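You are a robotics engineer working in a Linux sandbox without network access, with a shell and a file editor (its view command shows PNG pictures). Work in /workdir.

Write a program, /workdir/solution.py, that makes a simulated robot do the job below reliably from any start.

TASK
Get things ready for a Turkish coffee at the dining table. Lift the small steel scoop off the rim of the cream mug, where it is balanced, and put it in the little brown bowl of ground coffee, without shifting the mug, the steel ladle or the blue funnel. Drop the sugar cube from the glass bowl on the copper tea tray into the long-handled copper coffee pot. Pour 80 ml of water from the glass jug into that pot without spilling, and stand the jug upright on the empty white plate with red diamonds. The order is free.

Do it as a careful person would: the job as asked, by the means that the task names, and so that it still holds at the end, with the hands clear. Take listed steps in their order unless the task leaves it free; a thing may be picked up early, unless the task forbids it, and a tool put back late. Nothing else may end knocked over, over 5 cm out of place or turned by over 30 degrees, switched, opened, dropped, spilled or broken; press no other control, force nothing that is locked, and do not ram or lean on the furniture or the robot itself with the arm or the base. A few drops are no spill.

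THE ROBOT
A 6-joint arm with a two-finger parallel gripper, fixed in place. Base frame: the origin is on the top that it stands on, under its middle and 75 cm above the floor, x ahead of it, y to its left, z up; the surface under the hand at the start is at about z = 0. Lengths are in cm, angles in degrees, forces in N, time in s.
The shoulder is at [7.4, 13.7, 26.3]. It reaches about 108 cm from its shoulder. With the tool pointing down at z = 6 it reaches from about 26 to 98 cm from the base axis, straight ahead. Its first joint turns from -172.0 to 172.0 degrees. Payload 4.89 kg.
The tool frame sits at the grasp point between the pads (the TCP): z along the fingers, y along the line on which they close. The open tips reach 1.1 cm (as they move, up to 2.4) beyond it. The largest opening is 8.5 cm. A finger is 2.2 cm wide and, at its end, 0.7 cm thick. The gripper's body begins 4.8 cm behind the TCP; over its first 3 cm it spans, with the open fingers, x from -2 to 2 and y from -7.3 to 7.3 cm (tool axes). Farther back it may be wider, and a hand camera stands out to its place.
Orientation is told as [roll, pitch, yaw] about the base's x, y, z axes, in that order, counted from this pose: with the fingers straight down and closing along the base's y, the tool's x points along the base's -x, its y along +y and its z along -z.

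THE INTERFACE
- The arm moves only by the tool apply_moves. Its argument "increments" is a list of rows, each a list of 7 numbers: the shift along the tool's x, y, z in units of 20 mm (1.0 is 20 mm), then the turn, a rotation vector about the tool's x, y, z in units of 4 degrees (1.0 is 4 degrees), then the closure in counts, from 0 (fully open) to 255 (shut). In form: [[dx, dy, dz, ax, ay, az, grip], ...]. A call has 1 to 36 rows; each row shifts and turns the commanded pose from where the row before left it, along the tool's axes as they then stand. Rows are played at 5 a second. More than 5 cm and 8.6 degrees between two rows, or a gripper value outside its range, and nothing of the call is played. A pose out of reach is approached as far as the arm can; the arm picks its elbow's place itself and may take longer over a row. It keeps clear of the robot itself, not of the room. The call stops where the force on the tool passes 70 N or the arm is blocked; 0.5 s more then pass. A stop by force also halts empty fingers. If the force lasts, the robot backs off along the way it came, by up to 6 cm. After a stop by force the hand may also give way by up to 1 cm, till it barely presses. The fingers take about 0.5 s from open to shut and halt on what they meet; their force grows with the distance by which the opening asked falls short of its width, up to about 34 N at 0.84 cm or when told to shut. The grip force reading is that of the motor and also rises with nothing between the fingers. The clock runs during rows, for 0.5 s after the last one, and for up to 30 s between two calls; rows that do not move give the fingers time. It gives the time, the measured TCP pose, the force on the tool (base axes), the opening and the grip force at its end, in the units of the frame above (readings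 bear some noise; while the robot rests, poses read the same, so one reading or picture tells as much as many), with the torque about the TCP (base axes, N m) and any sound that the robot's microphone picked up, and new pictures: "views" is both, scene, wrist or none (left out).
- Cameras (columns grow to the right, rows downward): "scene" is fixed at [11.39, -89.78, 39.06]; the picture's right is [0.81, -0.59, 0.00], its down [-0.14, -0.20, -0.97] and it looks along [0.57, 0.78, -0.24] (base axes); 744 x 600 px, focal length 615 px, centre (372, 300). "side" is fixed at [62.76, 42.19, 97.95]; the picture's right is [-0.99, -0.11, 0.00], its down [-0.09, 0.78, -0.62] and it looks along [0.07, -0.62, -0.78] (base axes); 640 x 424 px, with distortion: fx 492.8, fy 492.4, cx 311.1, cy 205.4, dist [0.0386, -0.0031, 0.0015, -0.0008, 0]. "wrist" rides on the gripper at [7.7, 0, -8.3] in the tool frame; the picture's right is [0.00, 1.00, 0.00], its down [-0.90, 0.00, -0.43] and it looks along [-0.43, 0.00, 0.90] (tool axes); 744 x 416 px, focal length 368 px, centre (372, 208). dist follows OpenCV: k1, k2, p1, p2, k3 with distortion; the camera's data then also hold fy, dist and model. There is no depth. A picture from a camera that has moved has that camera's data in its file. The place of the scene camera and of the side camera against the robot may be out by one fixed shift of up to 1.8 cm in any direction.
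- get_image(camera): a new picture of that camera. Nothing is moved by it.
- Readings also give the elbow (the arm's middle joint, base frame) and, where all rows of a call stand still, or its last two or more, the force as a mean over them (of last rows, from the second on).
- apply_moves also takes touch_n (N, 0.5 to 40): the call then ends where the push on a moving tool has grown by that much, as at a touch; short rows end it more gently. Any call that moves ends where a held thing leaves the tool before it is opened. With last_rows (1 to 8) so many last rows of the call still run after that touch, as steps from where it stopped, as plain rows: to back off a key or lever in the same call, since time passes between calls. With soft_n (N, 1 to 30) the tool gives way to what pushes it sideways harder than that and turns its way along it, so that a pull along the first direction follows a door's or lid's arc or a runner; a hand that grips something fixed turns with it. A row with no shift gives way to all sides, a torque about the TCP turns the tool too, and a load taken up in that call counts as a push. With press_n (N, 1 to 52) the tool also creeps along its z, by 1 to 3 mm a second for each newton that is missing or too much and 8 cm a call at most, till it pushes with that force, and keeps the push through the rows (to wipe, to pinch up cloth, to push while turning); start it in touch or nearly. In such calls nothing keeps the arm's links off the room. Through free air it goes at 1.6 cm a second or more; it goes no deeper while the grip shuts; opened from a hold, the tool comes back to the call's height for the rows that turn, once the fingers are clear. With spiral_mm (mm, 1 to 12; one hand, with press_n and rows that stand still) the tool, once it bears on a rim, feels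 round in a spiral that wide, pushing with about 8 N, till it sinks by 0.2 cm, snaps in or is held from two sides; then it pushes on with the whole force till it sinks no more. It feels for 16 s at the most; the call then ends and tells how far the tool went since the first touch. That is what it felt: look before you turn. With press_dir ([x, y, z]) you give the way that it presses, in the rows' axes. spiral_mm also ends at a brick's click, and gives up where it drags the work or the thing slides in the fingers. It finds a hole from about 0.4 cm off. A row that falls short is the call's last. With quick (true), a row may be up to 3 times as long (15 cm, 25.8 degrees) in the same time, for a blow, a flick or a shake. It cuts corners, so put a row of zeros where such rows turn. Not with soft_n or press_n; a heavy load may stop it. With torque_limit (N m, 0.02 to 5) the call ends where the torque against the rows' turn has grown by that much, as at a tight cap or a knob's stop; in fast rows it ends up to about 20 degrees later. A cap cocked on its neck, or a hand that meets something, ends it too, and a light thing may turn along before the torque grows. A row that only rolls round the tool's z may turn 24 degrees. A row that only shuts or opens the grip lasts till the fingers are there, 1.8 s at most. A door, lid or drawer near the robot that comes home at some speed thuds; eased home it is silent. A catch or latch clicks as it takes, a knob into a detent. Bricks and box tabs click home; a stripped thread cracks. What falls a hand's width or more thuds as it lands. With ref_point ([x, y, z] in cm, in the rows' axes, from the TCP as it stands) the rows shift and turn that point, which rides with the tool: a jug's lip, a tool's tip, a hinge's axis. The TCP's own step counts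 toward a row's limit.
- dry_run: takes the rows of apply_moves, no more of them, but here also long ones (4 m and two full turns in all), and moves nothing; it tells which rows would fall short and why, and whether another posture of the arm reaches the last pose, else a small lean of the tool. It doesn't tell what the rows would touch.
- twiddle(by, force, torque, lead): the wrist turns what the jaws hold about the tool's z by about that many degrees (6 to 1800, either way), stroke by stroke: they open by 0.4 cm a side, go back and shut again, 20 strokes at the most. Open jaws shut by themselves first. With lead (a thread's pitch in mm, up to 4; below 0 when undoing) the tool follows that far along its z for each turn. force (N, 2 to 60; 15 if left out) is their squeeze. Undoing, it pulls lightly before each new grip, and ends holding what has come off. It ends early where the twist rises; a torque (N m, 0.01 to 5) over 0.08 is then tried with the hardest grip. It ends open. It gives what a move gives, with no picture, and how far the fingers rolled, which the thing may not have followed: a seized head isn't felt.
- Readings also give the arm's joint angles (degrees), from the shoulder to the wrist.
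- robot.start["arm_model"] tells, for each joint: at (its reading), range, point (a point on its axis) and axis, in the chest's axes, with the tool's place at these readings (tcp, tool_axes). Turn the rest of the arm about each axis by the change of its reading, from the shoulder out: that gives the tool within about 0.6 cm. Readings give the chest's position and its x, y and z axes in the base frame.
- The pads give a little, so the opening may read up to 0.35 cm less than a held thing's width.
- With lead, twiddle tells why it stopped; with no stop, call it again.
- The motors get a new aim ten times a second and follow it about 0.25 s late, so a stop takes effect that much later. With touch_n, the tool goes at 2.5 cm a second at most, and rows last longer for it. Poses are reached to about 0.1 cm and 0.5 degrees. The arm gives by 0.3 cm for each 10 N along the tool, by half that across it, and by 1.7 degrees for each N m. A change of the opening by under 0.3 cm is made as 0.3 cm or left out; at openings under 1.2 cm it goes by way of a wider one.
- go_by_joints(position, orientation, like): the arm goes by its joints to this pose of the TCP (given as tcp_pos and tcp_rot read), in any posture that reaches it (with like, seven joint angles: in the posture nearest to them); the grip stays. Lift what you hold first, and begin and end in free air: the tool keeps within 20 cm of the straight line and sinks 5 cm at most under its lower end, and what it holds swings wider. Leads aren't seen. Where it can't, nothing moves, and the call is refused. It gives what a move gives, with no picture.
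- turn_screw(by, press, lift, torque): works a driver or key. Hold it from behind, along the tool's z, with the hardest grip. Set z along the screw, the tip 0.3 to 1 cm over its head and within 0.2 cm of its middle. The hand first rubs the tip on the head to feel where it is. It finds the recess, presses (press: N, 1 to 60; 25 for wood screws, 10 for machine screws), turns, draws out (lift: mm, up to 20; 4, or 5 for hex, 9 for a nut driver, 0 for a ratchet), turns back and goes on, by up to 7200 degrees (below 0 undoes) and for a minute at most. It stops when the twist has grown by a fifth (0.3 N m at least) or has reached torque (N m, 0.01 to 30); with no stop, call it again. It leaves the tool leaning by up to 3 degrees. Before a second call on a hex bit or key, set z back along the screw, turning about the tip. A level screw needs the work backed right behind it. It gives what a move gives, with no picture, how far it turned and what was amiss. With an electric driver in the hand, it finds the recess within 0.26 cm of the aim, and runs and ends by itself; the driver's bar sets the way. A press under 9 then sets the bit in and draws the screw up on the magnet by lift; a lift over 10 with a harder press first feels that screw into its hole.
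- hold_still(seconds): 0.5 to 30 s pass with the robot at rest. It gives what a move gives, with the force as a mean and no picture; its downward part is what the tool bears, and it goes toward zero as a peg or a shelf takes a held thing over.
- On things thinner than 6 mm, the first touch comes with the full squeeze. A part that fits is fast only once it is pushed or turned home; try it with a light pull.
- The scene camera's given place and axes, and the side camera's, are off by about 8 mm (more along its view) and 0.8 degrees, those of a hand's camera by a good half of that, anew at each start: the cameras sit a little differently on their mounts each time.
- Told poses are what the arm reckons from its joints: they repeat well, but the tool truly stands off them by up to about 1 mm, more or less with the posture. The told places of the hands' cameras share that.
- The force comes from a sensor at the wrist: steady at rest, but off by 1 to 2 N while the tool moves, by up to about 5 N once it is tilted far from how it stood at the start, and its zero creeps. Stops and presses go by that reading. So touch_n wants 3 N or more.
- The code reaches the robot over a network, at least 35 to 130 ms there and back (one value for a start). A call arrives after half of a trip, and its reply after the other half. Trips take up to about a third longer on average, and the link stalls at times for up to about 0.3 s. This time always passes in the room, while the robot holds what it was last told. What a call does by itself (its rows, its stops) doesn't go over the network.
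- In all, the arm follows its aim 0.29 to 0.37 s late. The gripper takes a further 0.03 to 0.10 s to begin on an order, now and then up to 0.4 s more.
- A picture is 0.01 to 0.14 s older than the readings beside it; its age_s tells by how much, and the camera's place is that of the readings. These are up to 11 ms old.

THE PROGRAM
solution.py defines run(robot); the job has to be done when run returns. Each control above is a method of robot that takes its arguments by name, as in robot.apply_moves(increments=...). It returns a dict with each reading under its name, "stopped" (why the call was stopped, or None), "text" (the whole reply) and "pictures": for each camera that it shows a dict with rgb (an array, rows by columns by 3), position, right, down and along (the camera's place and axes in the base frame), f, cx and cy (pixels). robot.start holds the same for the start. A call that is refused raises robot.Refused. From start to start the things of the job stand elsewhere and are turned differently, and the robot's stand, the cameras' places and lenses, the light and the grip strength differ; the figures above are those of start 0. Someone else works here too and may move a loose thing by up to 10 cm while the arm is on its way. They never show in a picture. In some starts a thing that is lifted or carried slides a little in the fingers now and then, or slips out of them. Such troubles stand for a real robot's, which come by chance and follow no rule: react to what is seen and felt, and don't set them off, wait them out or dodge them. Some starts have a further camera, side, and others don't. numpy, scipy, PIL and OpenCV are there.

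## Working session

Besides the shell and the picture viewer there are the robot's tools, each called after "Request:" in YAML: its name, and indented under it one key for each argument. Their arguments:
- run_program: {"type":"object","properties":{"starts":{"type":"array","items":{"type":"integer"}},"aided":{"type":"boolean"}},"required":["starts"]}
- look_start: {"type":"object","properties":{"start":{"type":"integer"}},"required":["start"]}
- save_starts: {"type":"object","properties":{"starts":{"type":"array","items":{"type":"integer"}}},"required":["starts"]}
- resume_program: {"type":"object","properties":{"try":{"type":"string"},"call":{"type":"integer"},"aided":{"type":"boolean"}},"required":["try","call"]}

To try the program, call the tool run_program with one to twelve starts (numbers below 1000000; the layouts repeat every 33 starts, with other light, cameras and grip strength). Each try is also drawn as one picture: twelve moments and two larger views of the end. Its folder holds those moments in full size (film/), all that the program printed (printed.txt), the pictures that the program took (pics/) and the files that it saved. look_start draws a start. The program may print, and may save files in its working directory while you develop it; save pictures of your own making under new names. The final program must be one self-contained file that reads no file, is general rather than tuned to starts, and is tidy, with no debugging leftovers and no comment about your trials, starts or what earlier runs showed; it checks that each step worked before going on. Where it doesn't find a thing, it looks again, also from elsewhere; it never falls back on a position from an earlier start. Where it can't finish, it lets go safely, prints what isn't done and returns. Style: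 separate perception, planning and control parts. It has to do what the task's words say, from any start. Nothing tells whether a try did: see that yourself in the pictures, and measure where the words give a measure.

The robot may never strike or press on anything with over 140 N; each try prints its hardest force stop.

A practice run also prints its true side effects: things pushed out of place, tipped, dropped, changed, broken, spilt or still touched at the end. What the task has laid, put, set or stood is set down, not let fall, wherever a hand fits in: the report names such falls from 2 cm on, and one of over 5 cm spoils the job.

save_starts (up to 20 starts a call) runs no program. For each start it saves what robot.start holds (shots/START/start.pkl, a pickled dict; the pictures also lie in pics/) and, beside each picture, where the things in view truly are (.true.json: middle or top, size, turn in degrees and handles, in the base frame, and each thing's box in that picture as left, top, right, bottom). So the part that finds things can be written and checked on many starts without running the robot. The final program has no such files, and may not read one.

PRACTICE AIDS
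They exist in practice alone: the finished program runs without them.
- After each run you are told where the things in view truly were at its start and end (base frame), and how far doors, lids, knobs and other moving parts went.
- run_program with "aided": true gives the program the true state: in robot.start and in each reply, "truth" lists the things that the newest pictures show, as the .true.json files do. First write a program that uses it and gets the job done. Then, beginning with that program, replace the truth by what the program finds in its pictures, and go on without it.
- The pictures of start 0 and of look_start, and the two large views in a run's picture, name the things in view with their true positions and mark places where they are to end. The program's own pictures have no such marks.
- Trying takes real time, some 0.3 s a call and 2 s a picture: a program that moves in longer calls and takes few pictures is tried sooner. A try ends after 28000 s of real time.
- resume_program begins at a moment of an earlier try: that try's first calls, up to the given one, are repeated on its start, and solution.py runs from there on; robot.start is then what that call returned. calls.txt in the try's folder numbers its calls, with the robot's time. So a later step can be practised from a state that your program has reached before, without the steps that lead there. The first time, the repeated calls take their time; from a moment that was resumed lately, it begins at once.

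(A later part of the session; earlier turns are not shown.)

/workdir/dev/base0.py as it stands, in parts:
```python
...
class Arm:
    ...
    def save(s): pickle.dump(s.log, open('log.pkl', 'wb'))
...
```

Request:
run_program:
  starts: [308,309,310,311,312,313,314,315,316,317,318,319]

```text
start 308: the program ran to its end; ended at 407 s after 183 calls; force stops 0; side effects: none; picture: runs/029_start308/film.png
truly, at the start (base frame, cm): ladle middle [111.0, -27.0, 4.8], turned 90.0 degrees; funnel middle [122.0, -26.0, 6.7], turned 90.0 degrees; mug middle [100.2, -28.8, 5.2], turned -79.0 degrees; coffee scoop middle [99.6, -25.3, 9.9], turned 101.0 degrees; ground coffee bowl middle [80.1, -20.5, 1.5], turned -116.0 degrees; sugar cube middle [46.1, -39.4, 1.5], turned 4.0 degrees; copper coffee pot middle [71.5, -43.0, 5.3], turned 180.0 degrees; glass jug middle [86.5, 5.5, 8.5], turned 1.0 degrees; meze plate middle [44.5, 5.1, 1.3], turned 50.0 degrees; tea glass middle [53.0, -26.0, 5.6], turned 0.0 degrees; tea glass middle [41.0, -26.0, 5.6], turned 0.0 degrees; tea saucer middle [53.0, -26.0, 1.5], turned 0.0 degrees
truly, at the end (base frame, cm): ladle middle [111.0, -27.0, 4.8], turned 90.0 degrees; funnel middle [122.0, -26.0, 6.7], turned 90.0 degrees; mug middle [100.2, -28.8, 5.2], turned -79.0 degrees; coffee scoop middle [78.2, -17.7, 2.5], turned 118.0 degrees; ground coffee bowl middle [80.1, -20.5, 1.5], turned -116.0 degrees; sugar cube middle [76.9, -42.9, 1.0], turned -4.0 degrees; copper coffee pot middle [71.5, -43.0, 5.3], turned -180.0 degrees; glass jug middle [46.0, 3.4, 9.5], turned -54.0 degrees; meze plate middle [44.5, 5.1, 1.3], turned 50.0 degrees; tea glass middle [53.0, -26.0, 5.6], turned 0.0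 degrees; tea saucer middle [53.0, -26.0, 1.5], turned 0.0 degrees; tea spoon middle [55.5, -36.1, 0.6], turned 90.0 degrees; tea tray middle [47.0, -32.0, 1.0], turned 0.0 degrees; round baking tray middle [112.0, -27.0, 1.8], turned 0.0 degrees; tea glass middle [41.0, -26.0, 5.6], turned 0.0 degrees; sugar bowl middle [46.9, -38.7, 2.0], turned 0.0 degrees
truly, parts that move: coffee mill crank turns from 0 (shut) to 360 (open) degrees: -0 at the start, -0 to -0 on the way, -0 at the end
Trouble: the jug has slid too far in the fingers to pour from it
Trouble: the scoop is no longer where it was
All done, with 79 ml in the pot.

start 309: the program ran to its end; ended at 324 s after 149 calls; force stops 0; side effects: none; picture: runs/029_start309/film.png
truly, at the start (base frame, cm): ladle middle [111.0, -27.0, 4.8], turned 90.0 degrees; funnel middle [122.0, -26.0, 6.7], turned 90.0 degrees; mug middle [101.0, -27.8, 5.2], turned -90.0 degrees; coffee scoop middle [101.0, -24.3, 9.9], turned 90.0 degrees; ground coffee bowl middle [81.3, -25.4, 1.5], turned 98.0 degrees; sugar cube middle [46.1, -39.4, 1.5], turned 4.0 degrees; copper coffee pot middle [71.5, -43.0, 5.3], turned 180.0 degrees; glass jug middle [81.3, 1.6, 8.5], turned 94.0 degrees; meze plate middle [52.3, -4.9, 1.3], turned 91.0 degrees; coffee mill crank middle [23.5, -31.0, 19.3], turned to -0.0 degrees (shut 0.0, open 360.0); tea glass middle [41.0, -26.0, 5.6], turned 0.0 degrees; tea glass middle [53.0, -26.0, 5.6], turned 0.0 degrees; tea saucer middle [41.0, -26.0, 1.5], turned 0.0 degrees; hand coffee mill middle [23.5, -25.0, 8.5], turned 180.0 degrees; coffee cup middle [23.5, -23.5, 3.8], turned 90.0 degrees; tea spoon middle [38.5, -36.1, 0.6], turned 90.0 degrees
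truly, at the end (base frame, cm): ladle middle [111.0, -27.0, 4.8], turned 90.0 degrees; funnel middle [122.0, -26.0, 6.7], turned 90.0 degrees; mug middle [101.0, -27.8, 5.2], turned -90.0 degrees; coffee scoop middle [79.4, -22.5, 2.5], turned 117.0 degrees; ground coffee bowl middle [81.3, -25.4, 1.5], turned 98.0 degrees; sugar cube middle [76.6, -43.0, 1.0], turned -1.0 degrees; copper coffee pot middle [71.5, -43.0, 5.3], turned -180.0 degrees; glass jug middle [53.8, -6.9, 9.5], turned -55.0 degrees; meze plate middle [52.3, -4.9, 1.3], turned 91.0 degrees; tea glass middle [53.0, -26.0, 5.6], turned 0.0 degrees; tea saucer middle [53.0, -26.0, 1.5], turned 0.0 degrees; tea spoon middle [55.5, -36.1, 0.6], turned 90.0 degrees; round baking tray middle [112.0, -27.0, 1.8], turned 0.0 degrees; tea tray middle [47.0, -32.0, 1.0], turned 0.0 degrees; sugar bowl middle [47.0, -38.7, 2.0], turned -1.0 degrees; tea glass middle [41.0, -26.0, 5.6], turned 0.0 degrees
truly, parts that move: coffee mill crank turns from 0 (shut) to 360 (open) degrees: -0 at the start, -0 to -0 on the way, -0 at the end
Trouble: the load has slipped in the fingers or out of them
All done, with 85 ml in the pot.

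start 310: the program ran to its end; ended at 314 s after 133 calls; force stops 0; side effects: none; picture: runs/029_start310/film.png
truly, at the start (base frame, cm): ladle middle [111.0, -27.0, 4.8], turned 90.0 degrees; funnel middle [122.0, -26.0, 6.7], turned 90.0 degrees; mug middle [101.0, -27.8, 5.2], turned -90.0 degrees; coffee scoop middle [101.0, -24.3, 9.9], turned 90.0 degrees; ground coffee bowl middle [81.6, -21.8, 1.5], turned 176.0 degrees; sugar cube middle [46.1, -39.4, 1.5], turned 4.0 degrees; copper coffee pot middle [71.5, -43.0, 5.3], turned 180.0 degrees; glass jug middle [85.9, 2.1, 8.5], turned 33.0 degrees; meze plate middle [33.9, -6.7, 1.3], turned 178.0 degrees
truly, at the end (base frame, cm): ladle middle [111.0, -27.0, 4.8], turned 90.0 degrees; funnel middle [122.0, -26.0, 6.7], turned 90.0 degrees; mug middle [101.0, -27.8, 5.2], turned -90.0 degrees; coffee scoop middle [79.6, -18.9, 2.5], turned 118.0 degrees; ground coffee bowl middle [81.6, -21.8, 1.5], turned 176.0 degrees; sugar cube middle [76.5, -43.3, 1.0], turned 6.0 degrees; copper coffee pot middle [71.5, -43.0, 5.3], turned 180.0 degrees; glass jug middle [34.9, -9.3, 9.5], turned -64.0 degrees; meze plate middle [33.9, -6.7, 1.3], turned 178.0 degrees; tea glass middle [53.0, -26.0, 5.6], turned 0.0 degrees; tea saucer middle [53.0, -26.0, 1.5], turned 0.0 degrees; tea spoon middle [55.5, -36.1, 0.6], turned 90.0 degrees; round baking tray middle [112.0, -27.0, 1.8], turned 0.0 degrees; tea tray middle [47.0, -32.0, 1.0], turned 0.0 degrees; tea glass middle [41.0, -26.0, 5.6], turned 0.0 degrees; sugar bowl middle [46.9, -38.7, 2.0], turned -1.0 degrees
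truly, parts that move: coffee mill crank turns from 0 (shut) to 360 (open) degrees: -0 at the start, -0 to -0 on the way, -0 at the end
All done, with 81 ml in the pot.

start 311: the program ran to its end; ended at 296 s after 135 calls; force stops 0; side effects: none; picture: runs/029_start311/film.png
truly, at the start (base frame, cm): ladle middle [111.0, -27.0, 4.8], turned 90.0 degrees; funnel middle [122.0, -26.0, 6.7], turned 90.0 degrees; mug middle [98.9, -23.8, 5.2], turned -94.0 degrees; coffee scoop middle [99.1, -20.3, 9.9], turned 85.0 degrees; ground coffee bowl middle [71.7, -28.3, 1.5], turned 24.0 degrees; sugar cube middle [46.1, -39.4, 1.5], turned 4.0 degrees; copper coffee pot middle [71.5, -43.0, 5.3], turned 180.0 degrees; glass jug middle [80.2, 3.5, 8.5], turned 103.0 degrees; meze plate middle [59.0, 1.1, 1.3], turned 103.0 degrees
truly, at the end (base frame, cm): ladle middle [111.0, -27.0, 4.8], turned 90.0 degrees; funnel middle [122.0, -26.0, 6.7], turned 90.0 degrees; mug middle [98.9, -23.8, 5.2], turned -94.0 degrees; coffee scoop middle [71.9, -31.7, 2.5], turned -93.0 degrees; ground coffee bowl middle [71.7, -28.3, 1.5], turned 24.0 degrees; sugar cube middle [76.6, -42.9, 1.0], turned -4.0 degrees; copper coffee pot middle [71.5, -43.1, 5.3], turned 180.0 degrees; glass jug middle [60.4, -0.9, 9.5], turned -55.0 degrees; meze plate middle [59.0, 1.1, 1.3], turned 103.0 degrees; tea glass middle [53.0, -26.0, 5.6], turned 0.0 degrees; tea spoon middle [55.5, -36.1, 0.6], turned 90.0 degrees; tea saucer middle [53.0, -26.0, 1.5], turned 0.0 degrees; sugar bowl middle [47.0, -38.7, 2.0], turned -1.0 degrees; tea tray middle [47.0, -32.0, 1.0], turned 0.0 degrees; tea glass middle [41.0, -26.0, 5.6], turned 0.0 degrees; tea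 saucer middle [41.0, -26.0, 1.5], turned 0.0 degrees
truly, parts that move: coffee mill crank turns from 0 (shut) to 360 (open) degrees: -0 at the start, -0 to -0 on the way, -0 at the end
All done, with 81 ml in the pot.

start 312: the program ran to its end; ended at 313 s after 134 calls; force stops 0; side effects: none; picture: runs/029_start312/film.png
truly, at the start (base frame, cm): ladle middle [111.0, -27.0, 4.8], turned 90.0 degrees; funnel middle [122.0, -26.0, 6.7], turned 90.0 degrees; mug middle [101.0, -27.8, 5.2], turned -90.0 degrees; coffee scoop middle [101.0, -24.3, 9.9], turned 90.0 degrees; ground coffee bowl middle [73.3, -28.8, 1.5], turned -109.0 degrees; sugar cube middle [46.1, -39.4, 1.5], turned 4.0 degrees; copper coffee pot middle [71.5, -43.0, 5.3], turned 180.0 degrees; glass jug middle [76.5, -0.4, 8.5], turned 17.0 degrees; meze plate middle [48.4, -5.0, 1.3], turned -158.0 degrees; coffee mill crank middle [23.5, -31.0, 19.3], turned to -0.0 degrees (shut 0.0, open 360.0); hand coffee mill middle [23.5, -25.0, 8.5], turned 180.0 degrees; tea glass middle [41.0, -26.0, 5.6], turned 0.0 degrees; coffee cup middle [23.5, -23.5, 3.8], turned 90.0 degrees; nutcracker lever middle [20.1, -65.0, 16.9], turned to -0.0 degrees (shut 0.0, open 60.0); tea spoon middle [38.5, -36.1, 0.6], turned 90.0 degrees; tea saucer middle [41.0, -26.0, 1.5], turned 0.0 degrees
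truly, at the end (base frame, cm): ladle middle [111.0, -27.0, 4.8], turned 90.0 degrees; funnel middle [122.0, -26.0, 6.7], turned 90.0 degrees; mug middle [101.0, -27.8, 5.2], turned -90.0 degrees; coffee scoop middle [72.0, -25.6, 2.5], turned 102.0 degrees; ground coffee bowl middle [73.3, -28.8, 1.5], turned -109.0 degrees; sugar cube middle [76.7, -43.1, 1.0], turned -1.0 degrees; copper coffee pot middle [71.5, -43.0, 5.3], turned 180.0 degrees; glass jug middle [49.7, -7.2, 9.5], turned -55.0 degrees; meze plate middle [48.4, -5.0, 1.3], turned -158.0 degrees; tea glass middle [53.0, -26.0, 5.6], turned 0.0 degrees; tea saucer middle [53.0, -26.0, 1.5], turned 0.0 degrees; tea spoon middle [55.5, -36.1, 0.6], turned 90.0 degrees; tea tray middle [47.0, -32.0, 1.0], turned 0.0 degrees; sugar bowl middle [46.9, -38.6, 2.0], turned 0.0 degrees; tea glass middle [41.0, -26.0, 5.6], turned 0.0 degrees; tea saucer middle [41.0, -26.0, 1.5], turned 0.0 degrees
truly, parts that move: coffee mill crank turns from 0 (shut) to 360 (open) degrees: -0 at the start, -0 to -0 on the way, -0 at the end; nutcracker lever turns from 0 (shut) to 60 (open) degrees: -0 at the start, -0 to -0 on the way, -0 at the end
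All done, with 80 ml in the pot.

start 313: the program ran to its end; ended at 356 s after 164 calls; force stops 0; side effects: none; picture: runs/029_start313/film.png
truly, at the start (base frame, cm): ladle middle [111.0, -27.0, 4.8], turned 90.0 degrees; funnel middle [122.0, -26.0, 6.7], turned 90.0 degrees; mug middle [100.9, -23.4, 5.2], turned -85.0 degrees; coffee scoop middle [100.5, -19.9, 9.9], turned 95.0 degrees; ground coffee bowl middle [79.4, -17.5, 1.5], turned -111.0 degrees; sugar cube middle [46.1, -39.4, 1.5], turned 4.0 degrees; copper coffee pot middle [71.5, -43.0, 5.3], turned 180.0 degrees; glass jug middle [75.3, -0.5, 8.5], turned -5.0 degrees; meze plate middle [35.5, 3.6, 1.3], turned -9.0 degrees; tea glass middle [53.0, -26.0, 5.6], turned 0.0 degrees; tea saucer middle [53.0, -26.0, 1.5], turned 0.0 degrees; tea glass middle [41.0, -26.0, 5.6], turned 0.0 degrees; tea saucer middle [41.0, -26.0, 1.5], turned 0.0 degrees
truly, at the end (base frame, cm): ladle middle [111.0, -27.0, 4.8], turned 90.0 degrees; funnel middle [122.0, -26.0, 6.7], turned 90.0 degrees; mug middle [100.9, -23.4, 5.2], turned -85.0 degrees; coffee scoop middle [77.4, -14.6, 2.5], turned 117.0 degrees; ground coffee bowl middle [79.4, -17.5, 1.5], turned -111.0 degrees; sugar cube middle [77.1, -43.0, 1.0], turned 4.0 degrees; copper coffee pot middle [71.5, -43.0, 5.3], turned -180.0 degrees; glass jug middle [37.2, 1.9, 9.5], turned -44.0 degrees; meze plate middle [35.5, 3.6, 1.3], turned -9.0 degrees; tea glass middle [53.0, -26.0, 5.6], turned 0.0 degrees; tea saucer middle [53.0, -26.0, 1.5], turned 0.0 degrees; tea spoon middle [55.5, -36.1, 0.6], turned 90.0 degrees; tea tray middle [47.0, -32.0, 1.0], turned 0.0 degrees; tea glass middle [41.0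, -26.0, 5.6], turned 0.0 degrees; round baking tray middle [112.0, -27.0, 1.8], turned 0.0 degrees; tea saucer middle [41.0, -26.0, 1.5], turned 0.0 degrees
truly, parts that move: coffee mill crank turns from 0 (shut) to 360 (open) degrees: -0 at the start, -0 to -0 on the way, -0 at the end
Trouble: the load has slipped in the fingers or out of them
All done, with 82 ml in the pot.

start 314: the program ran to its end; ended at 306 s after 133 calls; force stops 0; side effects: none; picture: runs/029_start314/film.png
truly, at the start (base frame, cm): ladle middle [111.0, -27.0, 4.8], turned 90.0 degrees; funnel middle [122.0, -26.0, 6.7], turned 90.0 degrees; mug middle [101.0, -27.8, 5.2], turned -90.0 degrees; coffee scoop middle [101.0, -24.3, 9.9], turned 90.0 degrees; ground coffee bowl middle [76.8, -26.8, 1.5], turned -87.0 degrees; sugar cube middle [46.1, -39.4, 1.5], turned 4.0 degrees; copper coffee pot middle [71.5, -43.0, 5.3], turned 180.0 degrees; glass jug middle [87.5, 1.3, 8.5], turned -173.0 degrees; meze plate middle [51.2, 2.6, 1.3], turned 175.0 degrees; tea glass middle [53.0, -26.0, 5.6], turned 0.0 degrees; coffee mill crank middle [23.5, -31.0, 19.3], turned to -0.0 degrees (shut 0.0, open 360.0); tea glass middle [41.0, -26.0, 5.6], turned 0.0 degrees; tea saucer middle [53.0, -26.0, 1.5], turned 0.0 degrees; sugar bowl middle [47.0, -38.5, 2.0], turned 0.0 degrees; tea spoon middle [55.5, -36.1, 0.6], turned 90.0 degrees; tea tray middle [47.0, -32.0, 1.0], turned 0.0 degrees
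truly, at the end (base frame, cm): ladle middle [111.0, -27.0, 4.8], turned 90.0 degrees; funnel middle [122.0, -26.0, 6.7], turned 90.0 degrees; mug middle [101.0, -27.8, 5.2], turned -90.0 degrees; coffee scoop middle [74.9, -24.0, 2.5], turned 116.0 degrees; ground coffee bowl middle [76.8, -26.8, 1.5], turned -87.0 degrees; sugar cube middle [76.8, -42.8, 1.0], turned -5.0 degrees; copper coffee pot middle [71.5, -43.0, 5.3], turned 180.0 degrees; glass jug middle [52.6, 0.2, 9.5], turned -54.0 degrees; meze plate middle [51.2, 2.6, 1.3], turned 175.0 degrees; tea glass middle [53.0, -26.0, 5.6], turned 0.0 degrees; tea saucer middle [53.0, -26.0, 1.5], turned 0.0 degrees; tea spoon middle [55.5, -36.1, 0.6], turned 90.0 degrees; tea tray middle [47.0, -32.0, 1.0], turned 0.0 degrees; sugar bowl middle [46.9, -38.7, 2.0], turned -1.0 degrees; tea glass middle [41.0, -26.0, 5.6], turned 0.0 degrees; tea saucer middle [41.0, -26.0, 1.5], turned 0.0 degrees
truly, parts that move: coffee mill crank turns from 0 (shut) to 360 (open) degrees: -0 at the start, -0 to -0 on the way, -0 at the end
All done, with 80 ml in the pot.

start 315: the program ran to its end; ended at 308 s after 133 calls; force stops 0; side effects: none; picture: runs/029_start315/film.png
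truly, at the start (base frame, cm): ladle middle [111.0, -27.0, 4.8], turned 90.0 degrees; funnel middle [122.0, -26.0, 6.7], turned 90.0 degrees; mug middle [101.0, -27.8, 5.2], turned -90.0 degrees; coffee scoop middle [101.0, -24.3, 9.9], turned 90.0 degrees; ground coffee bowl middle [80.8, -20.4, 1.5], turned 51.0 degrees; sugar cube middle [46.1, -39.4, 1.5], turned 4.0 degrees; copper coffee pot middle [71.5, -43.0, 5.3], turned 180.0 degrees; glass jug middle [77.8, 2.8, 8.5], turned -79.0 degrees; meze plate middle [42.9, -3.8, 1.3], turned 14.0 degrees; tea glass middle [53.0, -26.0, 5.6], turned 0.0 degrees; tea saucer middle [53.0, -26.0, 1.5], turned 0.0 degrees; tea glass middle [41.0, -26.0, 5.6], turned 0.0 degrees; tea spoon middle [55.5, -36.1, 0.6], turned 90.0 degrees; tea tray middle [47.0, -32.0, 1.0], turned 0.0 degrees; sugar bowl middle [47.0, -38.5, 2.0], turned 0.0 degrees; coffee mill crank middle [23.5, -31.0, 19.3], turned to -0.0 degrees (shut 0.0, open 360.0)
truly, at the end (base frame, cm): ladle middle [111.0, -27.0, 4.8], turned 90.0 degrees; funnel middle [122.0, -26.0, 6.7], turned 90.0 degrees; mug middle [101.0, -27.8, 5.2], turned -90.0 degrees; coffee scoop middle [78.8, -17.6, 2.5], turned 117.0 degrees; ground coffee bowl middle [80.8, -20.4, 1.5], turned 51.0 degrees; sugar cube middle [77.1, -42.7, 1.0], turned 0.0 degrees; copper coffee pot middle [71.5, -43.1, 5.3], turned 180.0 degrees; glass jug middle [44.6, -5.5, 9.5], turned -55.0 degrees; meze plate middle [42.9, -3.8, 1.3], turned 14.0 degrees; tea glass middle [53.0, -26.0, 5.6], turned 0.0 degrees; tea saucer middle [53.0, -26.0, 1.5], turned 0.0 degrees; tea spoon middle [55.5, -36.1, 0.6], turned 90.0 degrees; tea tray middle [47.0, -32.0, 1.0], turned 0.0 degrees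; round baking tray middle [112.0, -27.0, 1.8], turned 0.0 degrees; tea glass middle [41.0, -26.0, 5.6], turned 0.0 degrees; sugar bowl middle [46.9, -38.7, 2.0], turned -1.0 degrees
truly, parts that move: coffee mill crank turns from 0 (shut) to 360 (open) degrees: -0 at the start, -0 to -0 on the way, -0 at the end
All done, with 76 ml in the pot.

start 316: the program ran to its end; ended at 307 s after 133 calls; force stops 0; side effects: none; picture: runs/029_start316/film.png
truly, at the start (base frame, cm): ladle middle [111.0, -27.0, 4.8], turned 90.0 degrees; funnel middle [122.0, -26.0, 6.7], turned 90.0 degrees; mug middle [101.0, -27.8, 5.2], turned -90.0 degrees; coffee scoop middle [101.0, -24.3, 9.9], turned 90.0 degrees; ground coffee bowl middle [76.8, -22.0, 1.5], turned 70.0 degrees; sugar cube middle [46.1, -39.4, 1.5], turned 4.0 degrees; copper coffee pot middle [71.5, -43.0, 5.3], turned 180.0 degrees; glass jug middle [74.8, 8.3, 8.5], turned 174.0 degrees; meze plate middle [38.4, -4.4, 1.3], turned -54.0 degrees; tea glass middle [41.0, -26.0, 5.6], turned 0.0 degrees; tea glass middle [53.0, -26.0, 5.6], turned 0.0 degrees; coffee mill crank middle [23.5, -31.0, 19.3], turned to -0.0 degrees (shut 0.0, open 360.0); tea saucer middle [41.0, -26.0, 1.5], turned 0.0 degrees; tea saucer middle [53.0, -26.0, 1.5], turned 0.0 degrees
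truly, at the end (base frame, cm): ladle middle [111.0, -27.0, 4.8], turned 90.0 degrees; funnel middle [122.0, -26.0, 6.7], turned 90.0 degrees; mug middle [101.0, -27.8, 5.2], turned -90.0 degrees; coffee scoop middle [74.8, -19.4, 2.5], turned 117.0 degrees; ground coffee bowl middle [76.8, -22.0, 1.5], turned 70.0 degrees; sugar cube middle [77.1, -42.7, 1.0], turned -1.0 degrees; copper coffee pot middle [71.5, -43.0, 5.3], turned -180.0 degrees; glass jug middle [39.9, -6.1, 9.5], turned -54.0 degrees; meze plate middle [38.4, -4.4, 1.3], turned -54.0 degrees; tea glass middle [53.0, -26.0, 5.6], turned 0.0 degrees; tea saucer middle [53.0, -26.0, 1.5], turned 0.0 degrees; tea spoon middle [55.5, -36.1, 0.6], turned 90.0 degrees; tea tray middle [47.0, -32.0, 1.0], turned 0.0 degrees; tea glass middle [41.0, -26.0, 5.6], turned 0.0 degrees; sugar bowl middle [46.9, -38.7, 2.0], turned 0.0 degrees; tea saucer middle [41.0, -26.0, 1.5], turned 0.0 degrees
truly, parts that move: coffee mill crank turns from 0 (shut) to 360 (open) degrees: -0 at the start, -0 to -0 on the way, -0 at the end
All done, with 82 ml in the pot.

start 317: the program ran to its end; ended at 305 s after 135 calls; force stops 0; side effects: none; picture: runs/029_start317/film.png
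truly, at the start (base frame, cm): ladle middle [111.0, -27.0, 4.8], turned 90.0 degrees; funnel middle [122.0, -26.0, 6.7], turned 90.0 degrees; mug middle [101.0, -27.8, 5.2], turned -90.0 degrees; coffee scoop middle [101.0, -24.3, 9.9], turned 90.0 degrees; ground coffee bowl middle [82.8, -26.5, 1.5], turned 163.0 degrees; sugar cube middle [46.1, -39.4, 1.5], turned 4.0 degrees; copper coffee pot middle [71.5, -43.0, 5.3], turned 180.0 degrees; glass jug middle [78.2, -8.8, 8.5], turned 56.0 degrees; meze plate middle [47.9, -0.5, 1.3], turned 141.0 degrees; tea glass middle [53.0, -26.0, 5.6], turned 0.0 degrees; tea saucer middle [53.0, -26.0, 1.5], turned 0.0 degrees; tea glass middle [41.0, -26.0, 5.6], turned 0.0 degrees; tea saucer middle [41.0, -26.0, 1.5], turned 0.0 degrees
truly, at the end (base frame, cm): ladle middle [111.0, -27.0, 4.8], turned 90.0 degrees; funnel middle [122.0, -26.0, 6.7], turned 90.0 degrees; mug middle [101.0, -27.8, 5.2], turned -90.0 degrees; coffee scoop middle [81.0, -23.7, 2.5], turned 117.0 degrees; ground coffee bowl middle [82.8, -26.5, 1.5], turned 163.0 degrees; sugar cube middle [76.4, -43.2, 1.0], turned -2.0 degrees; copper coffee pot middle [71.5, -43.0, 5.3], turned 180.0 degrees; glass jug middle [49.3, -2.6, 9.5], turned -54.0 degrees; meze plate middle [47.9, -0.5, 1.3], turned 140.0 degrees; tea glass middle [53.0, -26.0, 5.6], turned 0.0 degrees; tea saucer middle [53.0, -26.0, 1.5], turned 0.0 degrees; tea spoon middle [55.5, -36.1, 0.6], turned 90.0 degrees; round baking tray middle [112.0, -27.0, 1.8], turned 0.0 degrees; tea tray middle [47.0, -32.0, 1.0], turned 0.0 degrees; sugar bowl middle [46.9, -38.7, 2.0], turned -2.0 degrees; tea glass middle [41.0, -26.0, 5.6], turned 0.0 degrees
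truly, parts that move: coffee mill crank turns from 0 (shut) to 360 (open) degrees: -0 at the start, -0 to -0 on the way, -0 at the end
All done, with 77 ml in the pot.

start 318: the program ran to its end; ended at 314 s after 134 calls; force stops 0; side effects: none; picture: runs/029_start318/film.png
truly, at the start (base frame, cm): ladle middle [111.0, -27.0, 4.8], turned 90.0 degrees; funnel middle [122.0, -26.0, 6.7], turned 90.0 degrees; mug middle [101.0, -27.8, 5.2], turned -90.0 degrees; coffee scoop middle [101.0, -24.3, 9.9], turned 90.0 degrees; ground coffee bowl middle [67.4, -24.2, 1.5], turned -178.0 degrees; sugar cube middle [46.1, -39.4, 1.5], turned 4.0 degrees; copper coffee pot middle [71.5, -43.0, 5.3], turned 180.0 degrees; glass jug middle [81.4, -0.3, 8.5], turned -3.0 degrees; meze plate middle [53.5, 3.9, 1.3], turned 117.0 degrees; tea glass middle [53.0, -26.0, 5.6], turned 0.0 degrees; tea glass middle [41.0, -26.0, 5.6], turned 0.0 degrees; tea saucer middle [53.0, -26.0, 1.5], turned 0.0 degrees; coffee mill crank middle [23.5, -31.0, 19.3], turned to -0.0 degrees (shut 0.0, open 360.0); tea saucer middle [41.0, -26.0, 1.5], turned 0.0 degrees
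truly, at the end (base frame, cm): ladle middle [111.0, -27.0, 4.8], turned 90.0 degrees; funnel middle [122.0, -26.0, 6.7], turned 90.0 degrees; mug middle [101.0, -27.8, 5.2], turned -90.0 degrees; coffee scoop middle [66.9, -27.5, 2.5], turned -109.0 degrees; ground coffee bowl middle [67.4, -24.2, 1.5], turned -178.0 degrees; sugar cube middle [76.5, -43.2, 1.0], turned 0.0 degrees; copper coffee pot middle [71.5, -43.0, 5.3], turned -180.0 degrees; glass jug middle [54.9, 2.0, 9.5], turned -54.0 degrees; meze plate middle [53.5, 3.9, 1.3], turned 117.0 degrees; tea glass middle [53.0, -26.0, 5.6], turned 0.0 degrees; tea saucer middle [53.0, -26.0, 1.5], turned 0.0 degrees; tea spoon middle [55.5, -36.1, 0.6], turned 90.0 degrees; tea tray middle [47.0, -32.0, 1.0], turned 0.0 degrees; sugar bowl middle [46.9, -38.7, 2.0], turned 0.0 degrees; tea glass middle [41.0, -26.0, 5.6], turned 0.0 degrees; tea saucer middle [41.0, -26.0, 1.5], turned 0.0 degrees
truly, parts that move: coffee mill crank turns from 0 (shut) to 360 (open) degrees: -0 at the start, -0 to -0 on the way, -0 at the end
All done, with 81 ml in the pot.

start 319: the program ran to its end; ended at 304 s after 134 calls; force stops 0; side effects: none; picture: runs/029_start319/film.png
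truly, at the start (base frame, cm): ladle middle [111.0, -27.0, 4.8], turned 90.0 degrees; funnel middle [122.0, -26.0, 6.7], turned 90.0 degrees; mug middle [101.0, -27.8, 5.2], turned -90.0 degrees; coffee scoop middle [101.0, -24.3, 9.9], turned 90.0 degrees; ground coffee bowl middle [74.4, -31.2, 1.5], turned 85.0 degrees; sugar cube middle [46.1, -39.4, 1.5], turned 4.0 degrees; copper coffee pot middle [71.5, -43.0, 5.3], turned 180.0 degrees; glass jug middle [66.9, 7.9, 8.5], turned 20.0 degrees; meze plate middle [43.0, -0.2, 1.3], turned -6.0 degrees; tea glass middle [53.0, -26.0, 5.6], turned 0.0 degrees; tea saucer middle [53.0, -26.0, 1.5], turned 0.0 degrees
truly, at the end (base frame, cm): ladle middle [111.0, -27.0, 4.8], turned 90.0 degrees; funnel middle [122.0, -26.0, 6.7], turned 90.0 degrees; mug middle [101.0, -27.8, 5.2], turned -90.0 degrees; coffee scoop middle [73.1, -28.0, 2.5], turned 101.0 degrees; ground coffee bowl middle [74.4, -31.2, 1.5], turned 85.0 degrees; sugar cube middle [77.1, -43.2, 1.0], turned -3.0 degrees; copper coffee pot middle [71.5, -43.0, 5.3], turned -180.0 degrees; glass jug middle [44.4, -2.6, 9.5], turned -54.0 degrees; meze plate middle [43.0, -0.2, 1.3], turned -6.0 degrees; tea glass middle [53.0, -26.0, 5.6], turned 0.0 degrees; tea saucer middle [53.0, -26.0, 1.5], turned 0.0 degrees; tea spoon middle [55.5, -36.1, 0.6], turned 90.0 degrees; tea tray middle [47.0, -32.0, 1.0], turned 0.0 degrees; sugar bowl middle [46.9, -38.7, 2.0], turned -2.0 degrees; tea glass middle [41.0, -26.0, 5.6], turned 0.0 degrees; tea saucer middle [41.0, -26.0, 1.5], turned 0.0 degrees
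truly, parts that move: coffee mill crank turns from 0 (shut) to 360 (open) degrees: -0 at the start, -0 to -0 on the way, -0 at the end
All done, with 80 ml in the pot.
```

```bash
cd /workdir; python3 - <<'EOF'
import glob
from PIL import Image, ImageDraw
ps=sorted(glob.glob('runs/029_start308/pics/*_wrist.png'))[-12:]
im=Image.new('RGB',(3*600,4*336))
for i,p in enumerate(ps):
    im.paste(Image.open(p).convert('RGB').resize((600,336)),(i%3*600,i//3*336))
    ImageDraw.Draw(im).text((i%3*600+3,i//3*336+3),p.split('/')[-1],fill=(255,255,0))
im.save('v/a.png')
EOF
cat src/34_locate.py
```

```text
def square(side, z=0.0, spacing=0.2):
    return strokes(side / np.sqrt(2) * heading(45.0 + 90 * np.arange(5)) + z * UP, spacing)


JUG_HANDLE_OUTLINE = np.vstack([bar((5.4, 14.6), (10, 14.1), 0.3), bar((5.4, 14.6), (10, 14.1), 0.9),
                                bar((10, 13.5), (9.6, 7), 0.8)])
OUTLINES = {
    "jug": np.vstack([circle(4.85, JUG_HEIGHT), circle(4.6, JUG_HEIGHT)]),
    "pot": circle(3.52, POT_HEIGHT),
    "plate": np.vstack([circle(8.55, PLATE_HEIGHT), circle(8.03, 2.3), circle(7.77, 2.2)]),
    "bowl": circle(BOWL_RIM, BOWL_HEIGHT),
    "tray": circle(TRAY_RIM, TRAY_HEIGHT),
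    "cube": square(CUBE_SIDE),
    "scoop": np.vstack([circle(SCOOP_CUP_RIM, 0, SCOOP_CUP, 32), bar((-2.2, 0), (SCOOP_END, 0), SCOOP_HANDLE),
                        strokes([(SCOOP_END, -0.45, 0), (SCOOP_END, 0.45, 0)], 0.15)]),
}


def yawed(yaws):
    return Rotation.from_euler("z", np.reshape(yaws, (-1, 1)), degrees=True).as_matrix()


def sightings(name, views, near, reach, step=0.15):
    """The likeliest (evidence, foot) pairs for a round thing within reach of a point."""
    points = lifted(grid(near, reach + 15, step), near[2])
    scores = round_thing_map(name, views, points, step) * (np.linalg.norm(points - near, axis=2) < reach)
    return peaks(scores, points, 4, 3.0)


def jug_handle(views, foot):
    yaws = np.arange(0, 360, 1.0)
    scores = outline_scores(views, JUG_HANDLE_OUTLINE, np.tile(foot, (360, 1)), yawed(yaws), 1.5)
    return scores.max(), yaws[scores.argmax()]


def pot_handle(views, foot):
    yaws, along = np.arange(0, 360, 1.0), np.arange(4.5, 14.5, 0.25)[:, None]
    points = foot + along * heading(yaws)[:, None] + (7.8 + 0.15 * along) * UP
    scores = np.mean([view.sample(brass(view), points) for view in views], axis=(0, 2))
    scores = gaussian_filter1d(scores, 2, mode="wrap")
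    return scores.max(), yaws[scores.argmax()]


def locate_round(name, views, near, reach):
    """The pose of a round thing within reach of a point, or None."""
    evidence, foot = sightings(name, views, near, reach)[0]
    if evidence < 0.3:
        return None
    foot = fit_outline(views, OUTLINES[name], upright(foot), [0.15, 0.15, 0, 0, 0, 0])[1].p
    evidence, yaw = {"jug": jug_handle, "pot": pot_handle}.get(name, lambda *_: (1.0, 0.0))(views, foot)
    return upright(foot, yaw) if evidence > 0.09 else None


def scoop_about(views, foot, rest):
    """Score and pose of the scoop that best fits a way of resting, turned any way about this place."""
    feet, yaws = lifted(grid(foot, 0.6, 0.3), 0).reshape(-1, 3), np.arange(0, 360, 3.0)
    places = (feet[:, None] + yawed(yaws) @ rest.p).reshape(-1, 3)
    axes = np.tile(yawed(yaws) @ rest.R, (len(feet), 1, 1))
    k = np.argmax(outline_scores(views, OUTLINES["scoop"], places, axes, 2.0))
    tilt = 1.0 if len(views) > 1 else 0.0
    return fit_outline(views, OUTLINES["scoop"], Pose(places[k], axes[k]), [0.2, 0.2, 0.2 * tilt, 0, tilt, 1.5])


def locate_scoop(views, near, reach):
    """The pose of the scoop within reach of a point, on the mug or else on the table, or None."""
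    for name, rest, least in (("mug", SCOOP_ON_MUG, 0.35), ("cup", SCOOP_ON_TABLE, 0.4)):
        feet = sightings(name, views, at_height(near, 0), reach + rest.p[0])
        score, pose = max((scoop_about(views, foot, rest) for _, foot in feet), key=lambda fit: fit[0])
        if score > least:
            return pose
    return None


def best_square(views, near, reach, shade=None, step=0.1):
    """Score and pose of the best fit for the cube's top within reach of a point, of a given shade if need be."""
    points, view = lifted(grid(near, reach + 2, step), near[2]), views[0]
    scores = square_map(view, points, CUBE_SIDE, step) * (np.linalg.norm(points - near, axis=2) < reach)
    if shade:
        scores *= ramp(ring_mean(view, shade(view), points, 0, 0.7, step), 0.6, 0.9)
    yaws, doubt, fits = np.arange(0, 90, 3.0), [0.1, 0.1, 0.4 if len(views) > 1 else 0, 0, 0, 3], []
    for _, top in peaks(scores, points, 3, 1.5):
        yaw = yaws[np.argmax(outline_scores([view], OUTLINES["cube"], np.tile(top, (30, 1)), yawed(yaws), 2.0))]
        fits.append(fit_outline(views, OUTLINES["cube"], upright(top, yaw), doubt))
    return max(fits, key=lambda fit: fit[0])


def locate_cube(views, near, reach):
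    """The pose of the sugar cube within reach of a point, or None."""
    score, pose = best_square(views, at_height(near, CUBE_TOP), reach, white)
    return pose if score > 0.43 else None


def cube_in_pot(view, pot):
    """Whether a view from above shows the cube on the pot's floor."""
    return best_square([view], at_height(pot.p, CUBE_HEIGHT), POT_INSIDE[0, 0])[0] > 0.4


def sugar_bowl_round(cube, views):
    """The middle of the glass bowl that the cube lies in, or None."""
    feet = lifted(grid(cube.p, 2.4, 0.15), 0).reshape(-1, 3)
    scores = outline_scores(views, circle(SUGAR_BOWL_RIM, SUGAR_BOWL_HEIGHT), feet, yawed(np.zeros(len(feet))), 1.5)
    return feet[scores.argmax()] if scores.max() > 0.25 else None


def locate(name, views, near, reach):
    if name == "scoop":
        return locate_scoop(views, near, reach)
    return locate_cube(views, near, reach) if name == "cube" else locate_round(name, views, near, reach)


def in_sight(view, outline, pose):
    return outline[view.sees(pose.world(outline[:, :1]))[:, 0]]


def confirm(name, view, pose):
    """The thing's pose, refined in a view from close by; None if it isn't there any more."""
    outline = in_sight(view, OUTLINES[name], pose)
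    if len(outline) < 0.15 * len(OUTLINES[name]):
        return None
    turning = 1.5 if name in ("cube", "scoop") else 0
    score, found = fit_outline([view], outline, pose, [0.2, 0.2, 0, 0, 0, turning])
    ends = np.array_split(outline[np.argsort(outline[:, 0, 0])], 3)[::2] if name == "scoop" else []
    scores = [score] + [outline_scores([view], end, found.p[None], found.R[None])[0] for end in ends]
    return found if min(scores) > {"jug": 0.24, "cube": 0.4}.get(name, 0.3) and apart(found.p, pose.p) < 0.8 else None


def scoop_in_bowl(view, scoop, bowl):
    """Whether the scoop lies about as it was laid, with its cup in the bowl."""
    score, found = fit_outline([view], OUTLINES["scoop"], scoop, [0.5, 0.5, 0.2, 0, 3, 5])
    return score > 0.25 and apart(found.world([SCOOP_CUP, 0, 0]), bowl.p) < BOWL_RIM - SCOOP_CUP_RIM


def slid(slide, lean):
    """Where a jug that has slid down and tipped in the fingers lies in the frame that it had before."""
    R = turn([0, 1, 0], -lean)
    return Pose(JUG_PINCH - R @ (JUG_PINCH + slide * UP), R)


def silhouette(view, jug):
    """The strokes that bound the jug's body in a view."""
    rings = np.vstack([circle(radius, z, count=160) for radius, z in JUG_PROFILE])
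    return rings[cv2.convexHull(view.pixels(jug.world(rings[:, 0])).astype(np.float32), returnPoints=False).ravel()]


def past_jug(view, jug):
    """The view without the part that the jug in the hand covers."""
    corners = view.pixels(jug.world(silhouette(view, jug)[:, 0])).astype(np.int32)
    return view.through(cv2.erode(cv2.fillConvexPoly(view.clear.copy(), corners, 0), np.ones((15, 15))))


def jug_slide(view, jug, least):
    """How far the held jug has slid (no less than the least) and tipped from where it was gripped, or None.

    Its rim, next to the camera, tells the slide. The outline of its foot tells when it has tipped much.
    """
    view, pads, fits = view.through(np.ones_like(view.clear)), jug.world(JUG_PINCH), []
    rim = np.vstack([circle(radius, JUG_HEIGHT, count=160) for radius in (4.87, 4.63)])
    for low, high, leans in ((-0.6, 0.6, [0]), (0.6, 1.8, [1.5]), (1.8, 6.5, range(2, 17, 2))):
        if high <= least:
            continue
        guesses = [jug.then(slid(slide, lean)) for slide in np.arange(max(low, least), high, 0.06) for lean in leans]
        places, axes = np.array([guess.p for guess in guesses]), np.array([guess.R for guess in guesses])
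        guess = guesses[np.argmax(outline_scores([view], rim, places, axes, 1.0, least=0.12))]
        body, pivot = silhouette(view, guess), guess.local(pads)
        outline = np.vstack([in_sight(view, rim, guess), body[body[:, 0, 2] < 6]])
        score, found = fit_outline([view], outline - pivot, Pose(pads, guess.R), [0.15, 0.15, 0.2, 1.2, 2, 0])
        slide = pivot[2] + found.local(pads)[2] - JUG_PINCH[2] + 0.1
        lean = -turn_between(jug.R, found.R)[1]
        if score > 0.22 and slide > least - 0.3 and abs(lean - np.mean(leans)) < 5 + np.ptp(leans) / 2:
            fits.append((score, slide, lean if slide > 1.5 else 1.3 * slide))
    return max(fits)[1:] if fits else None
```

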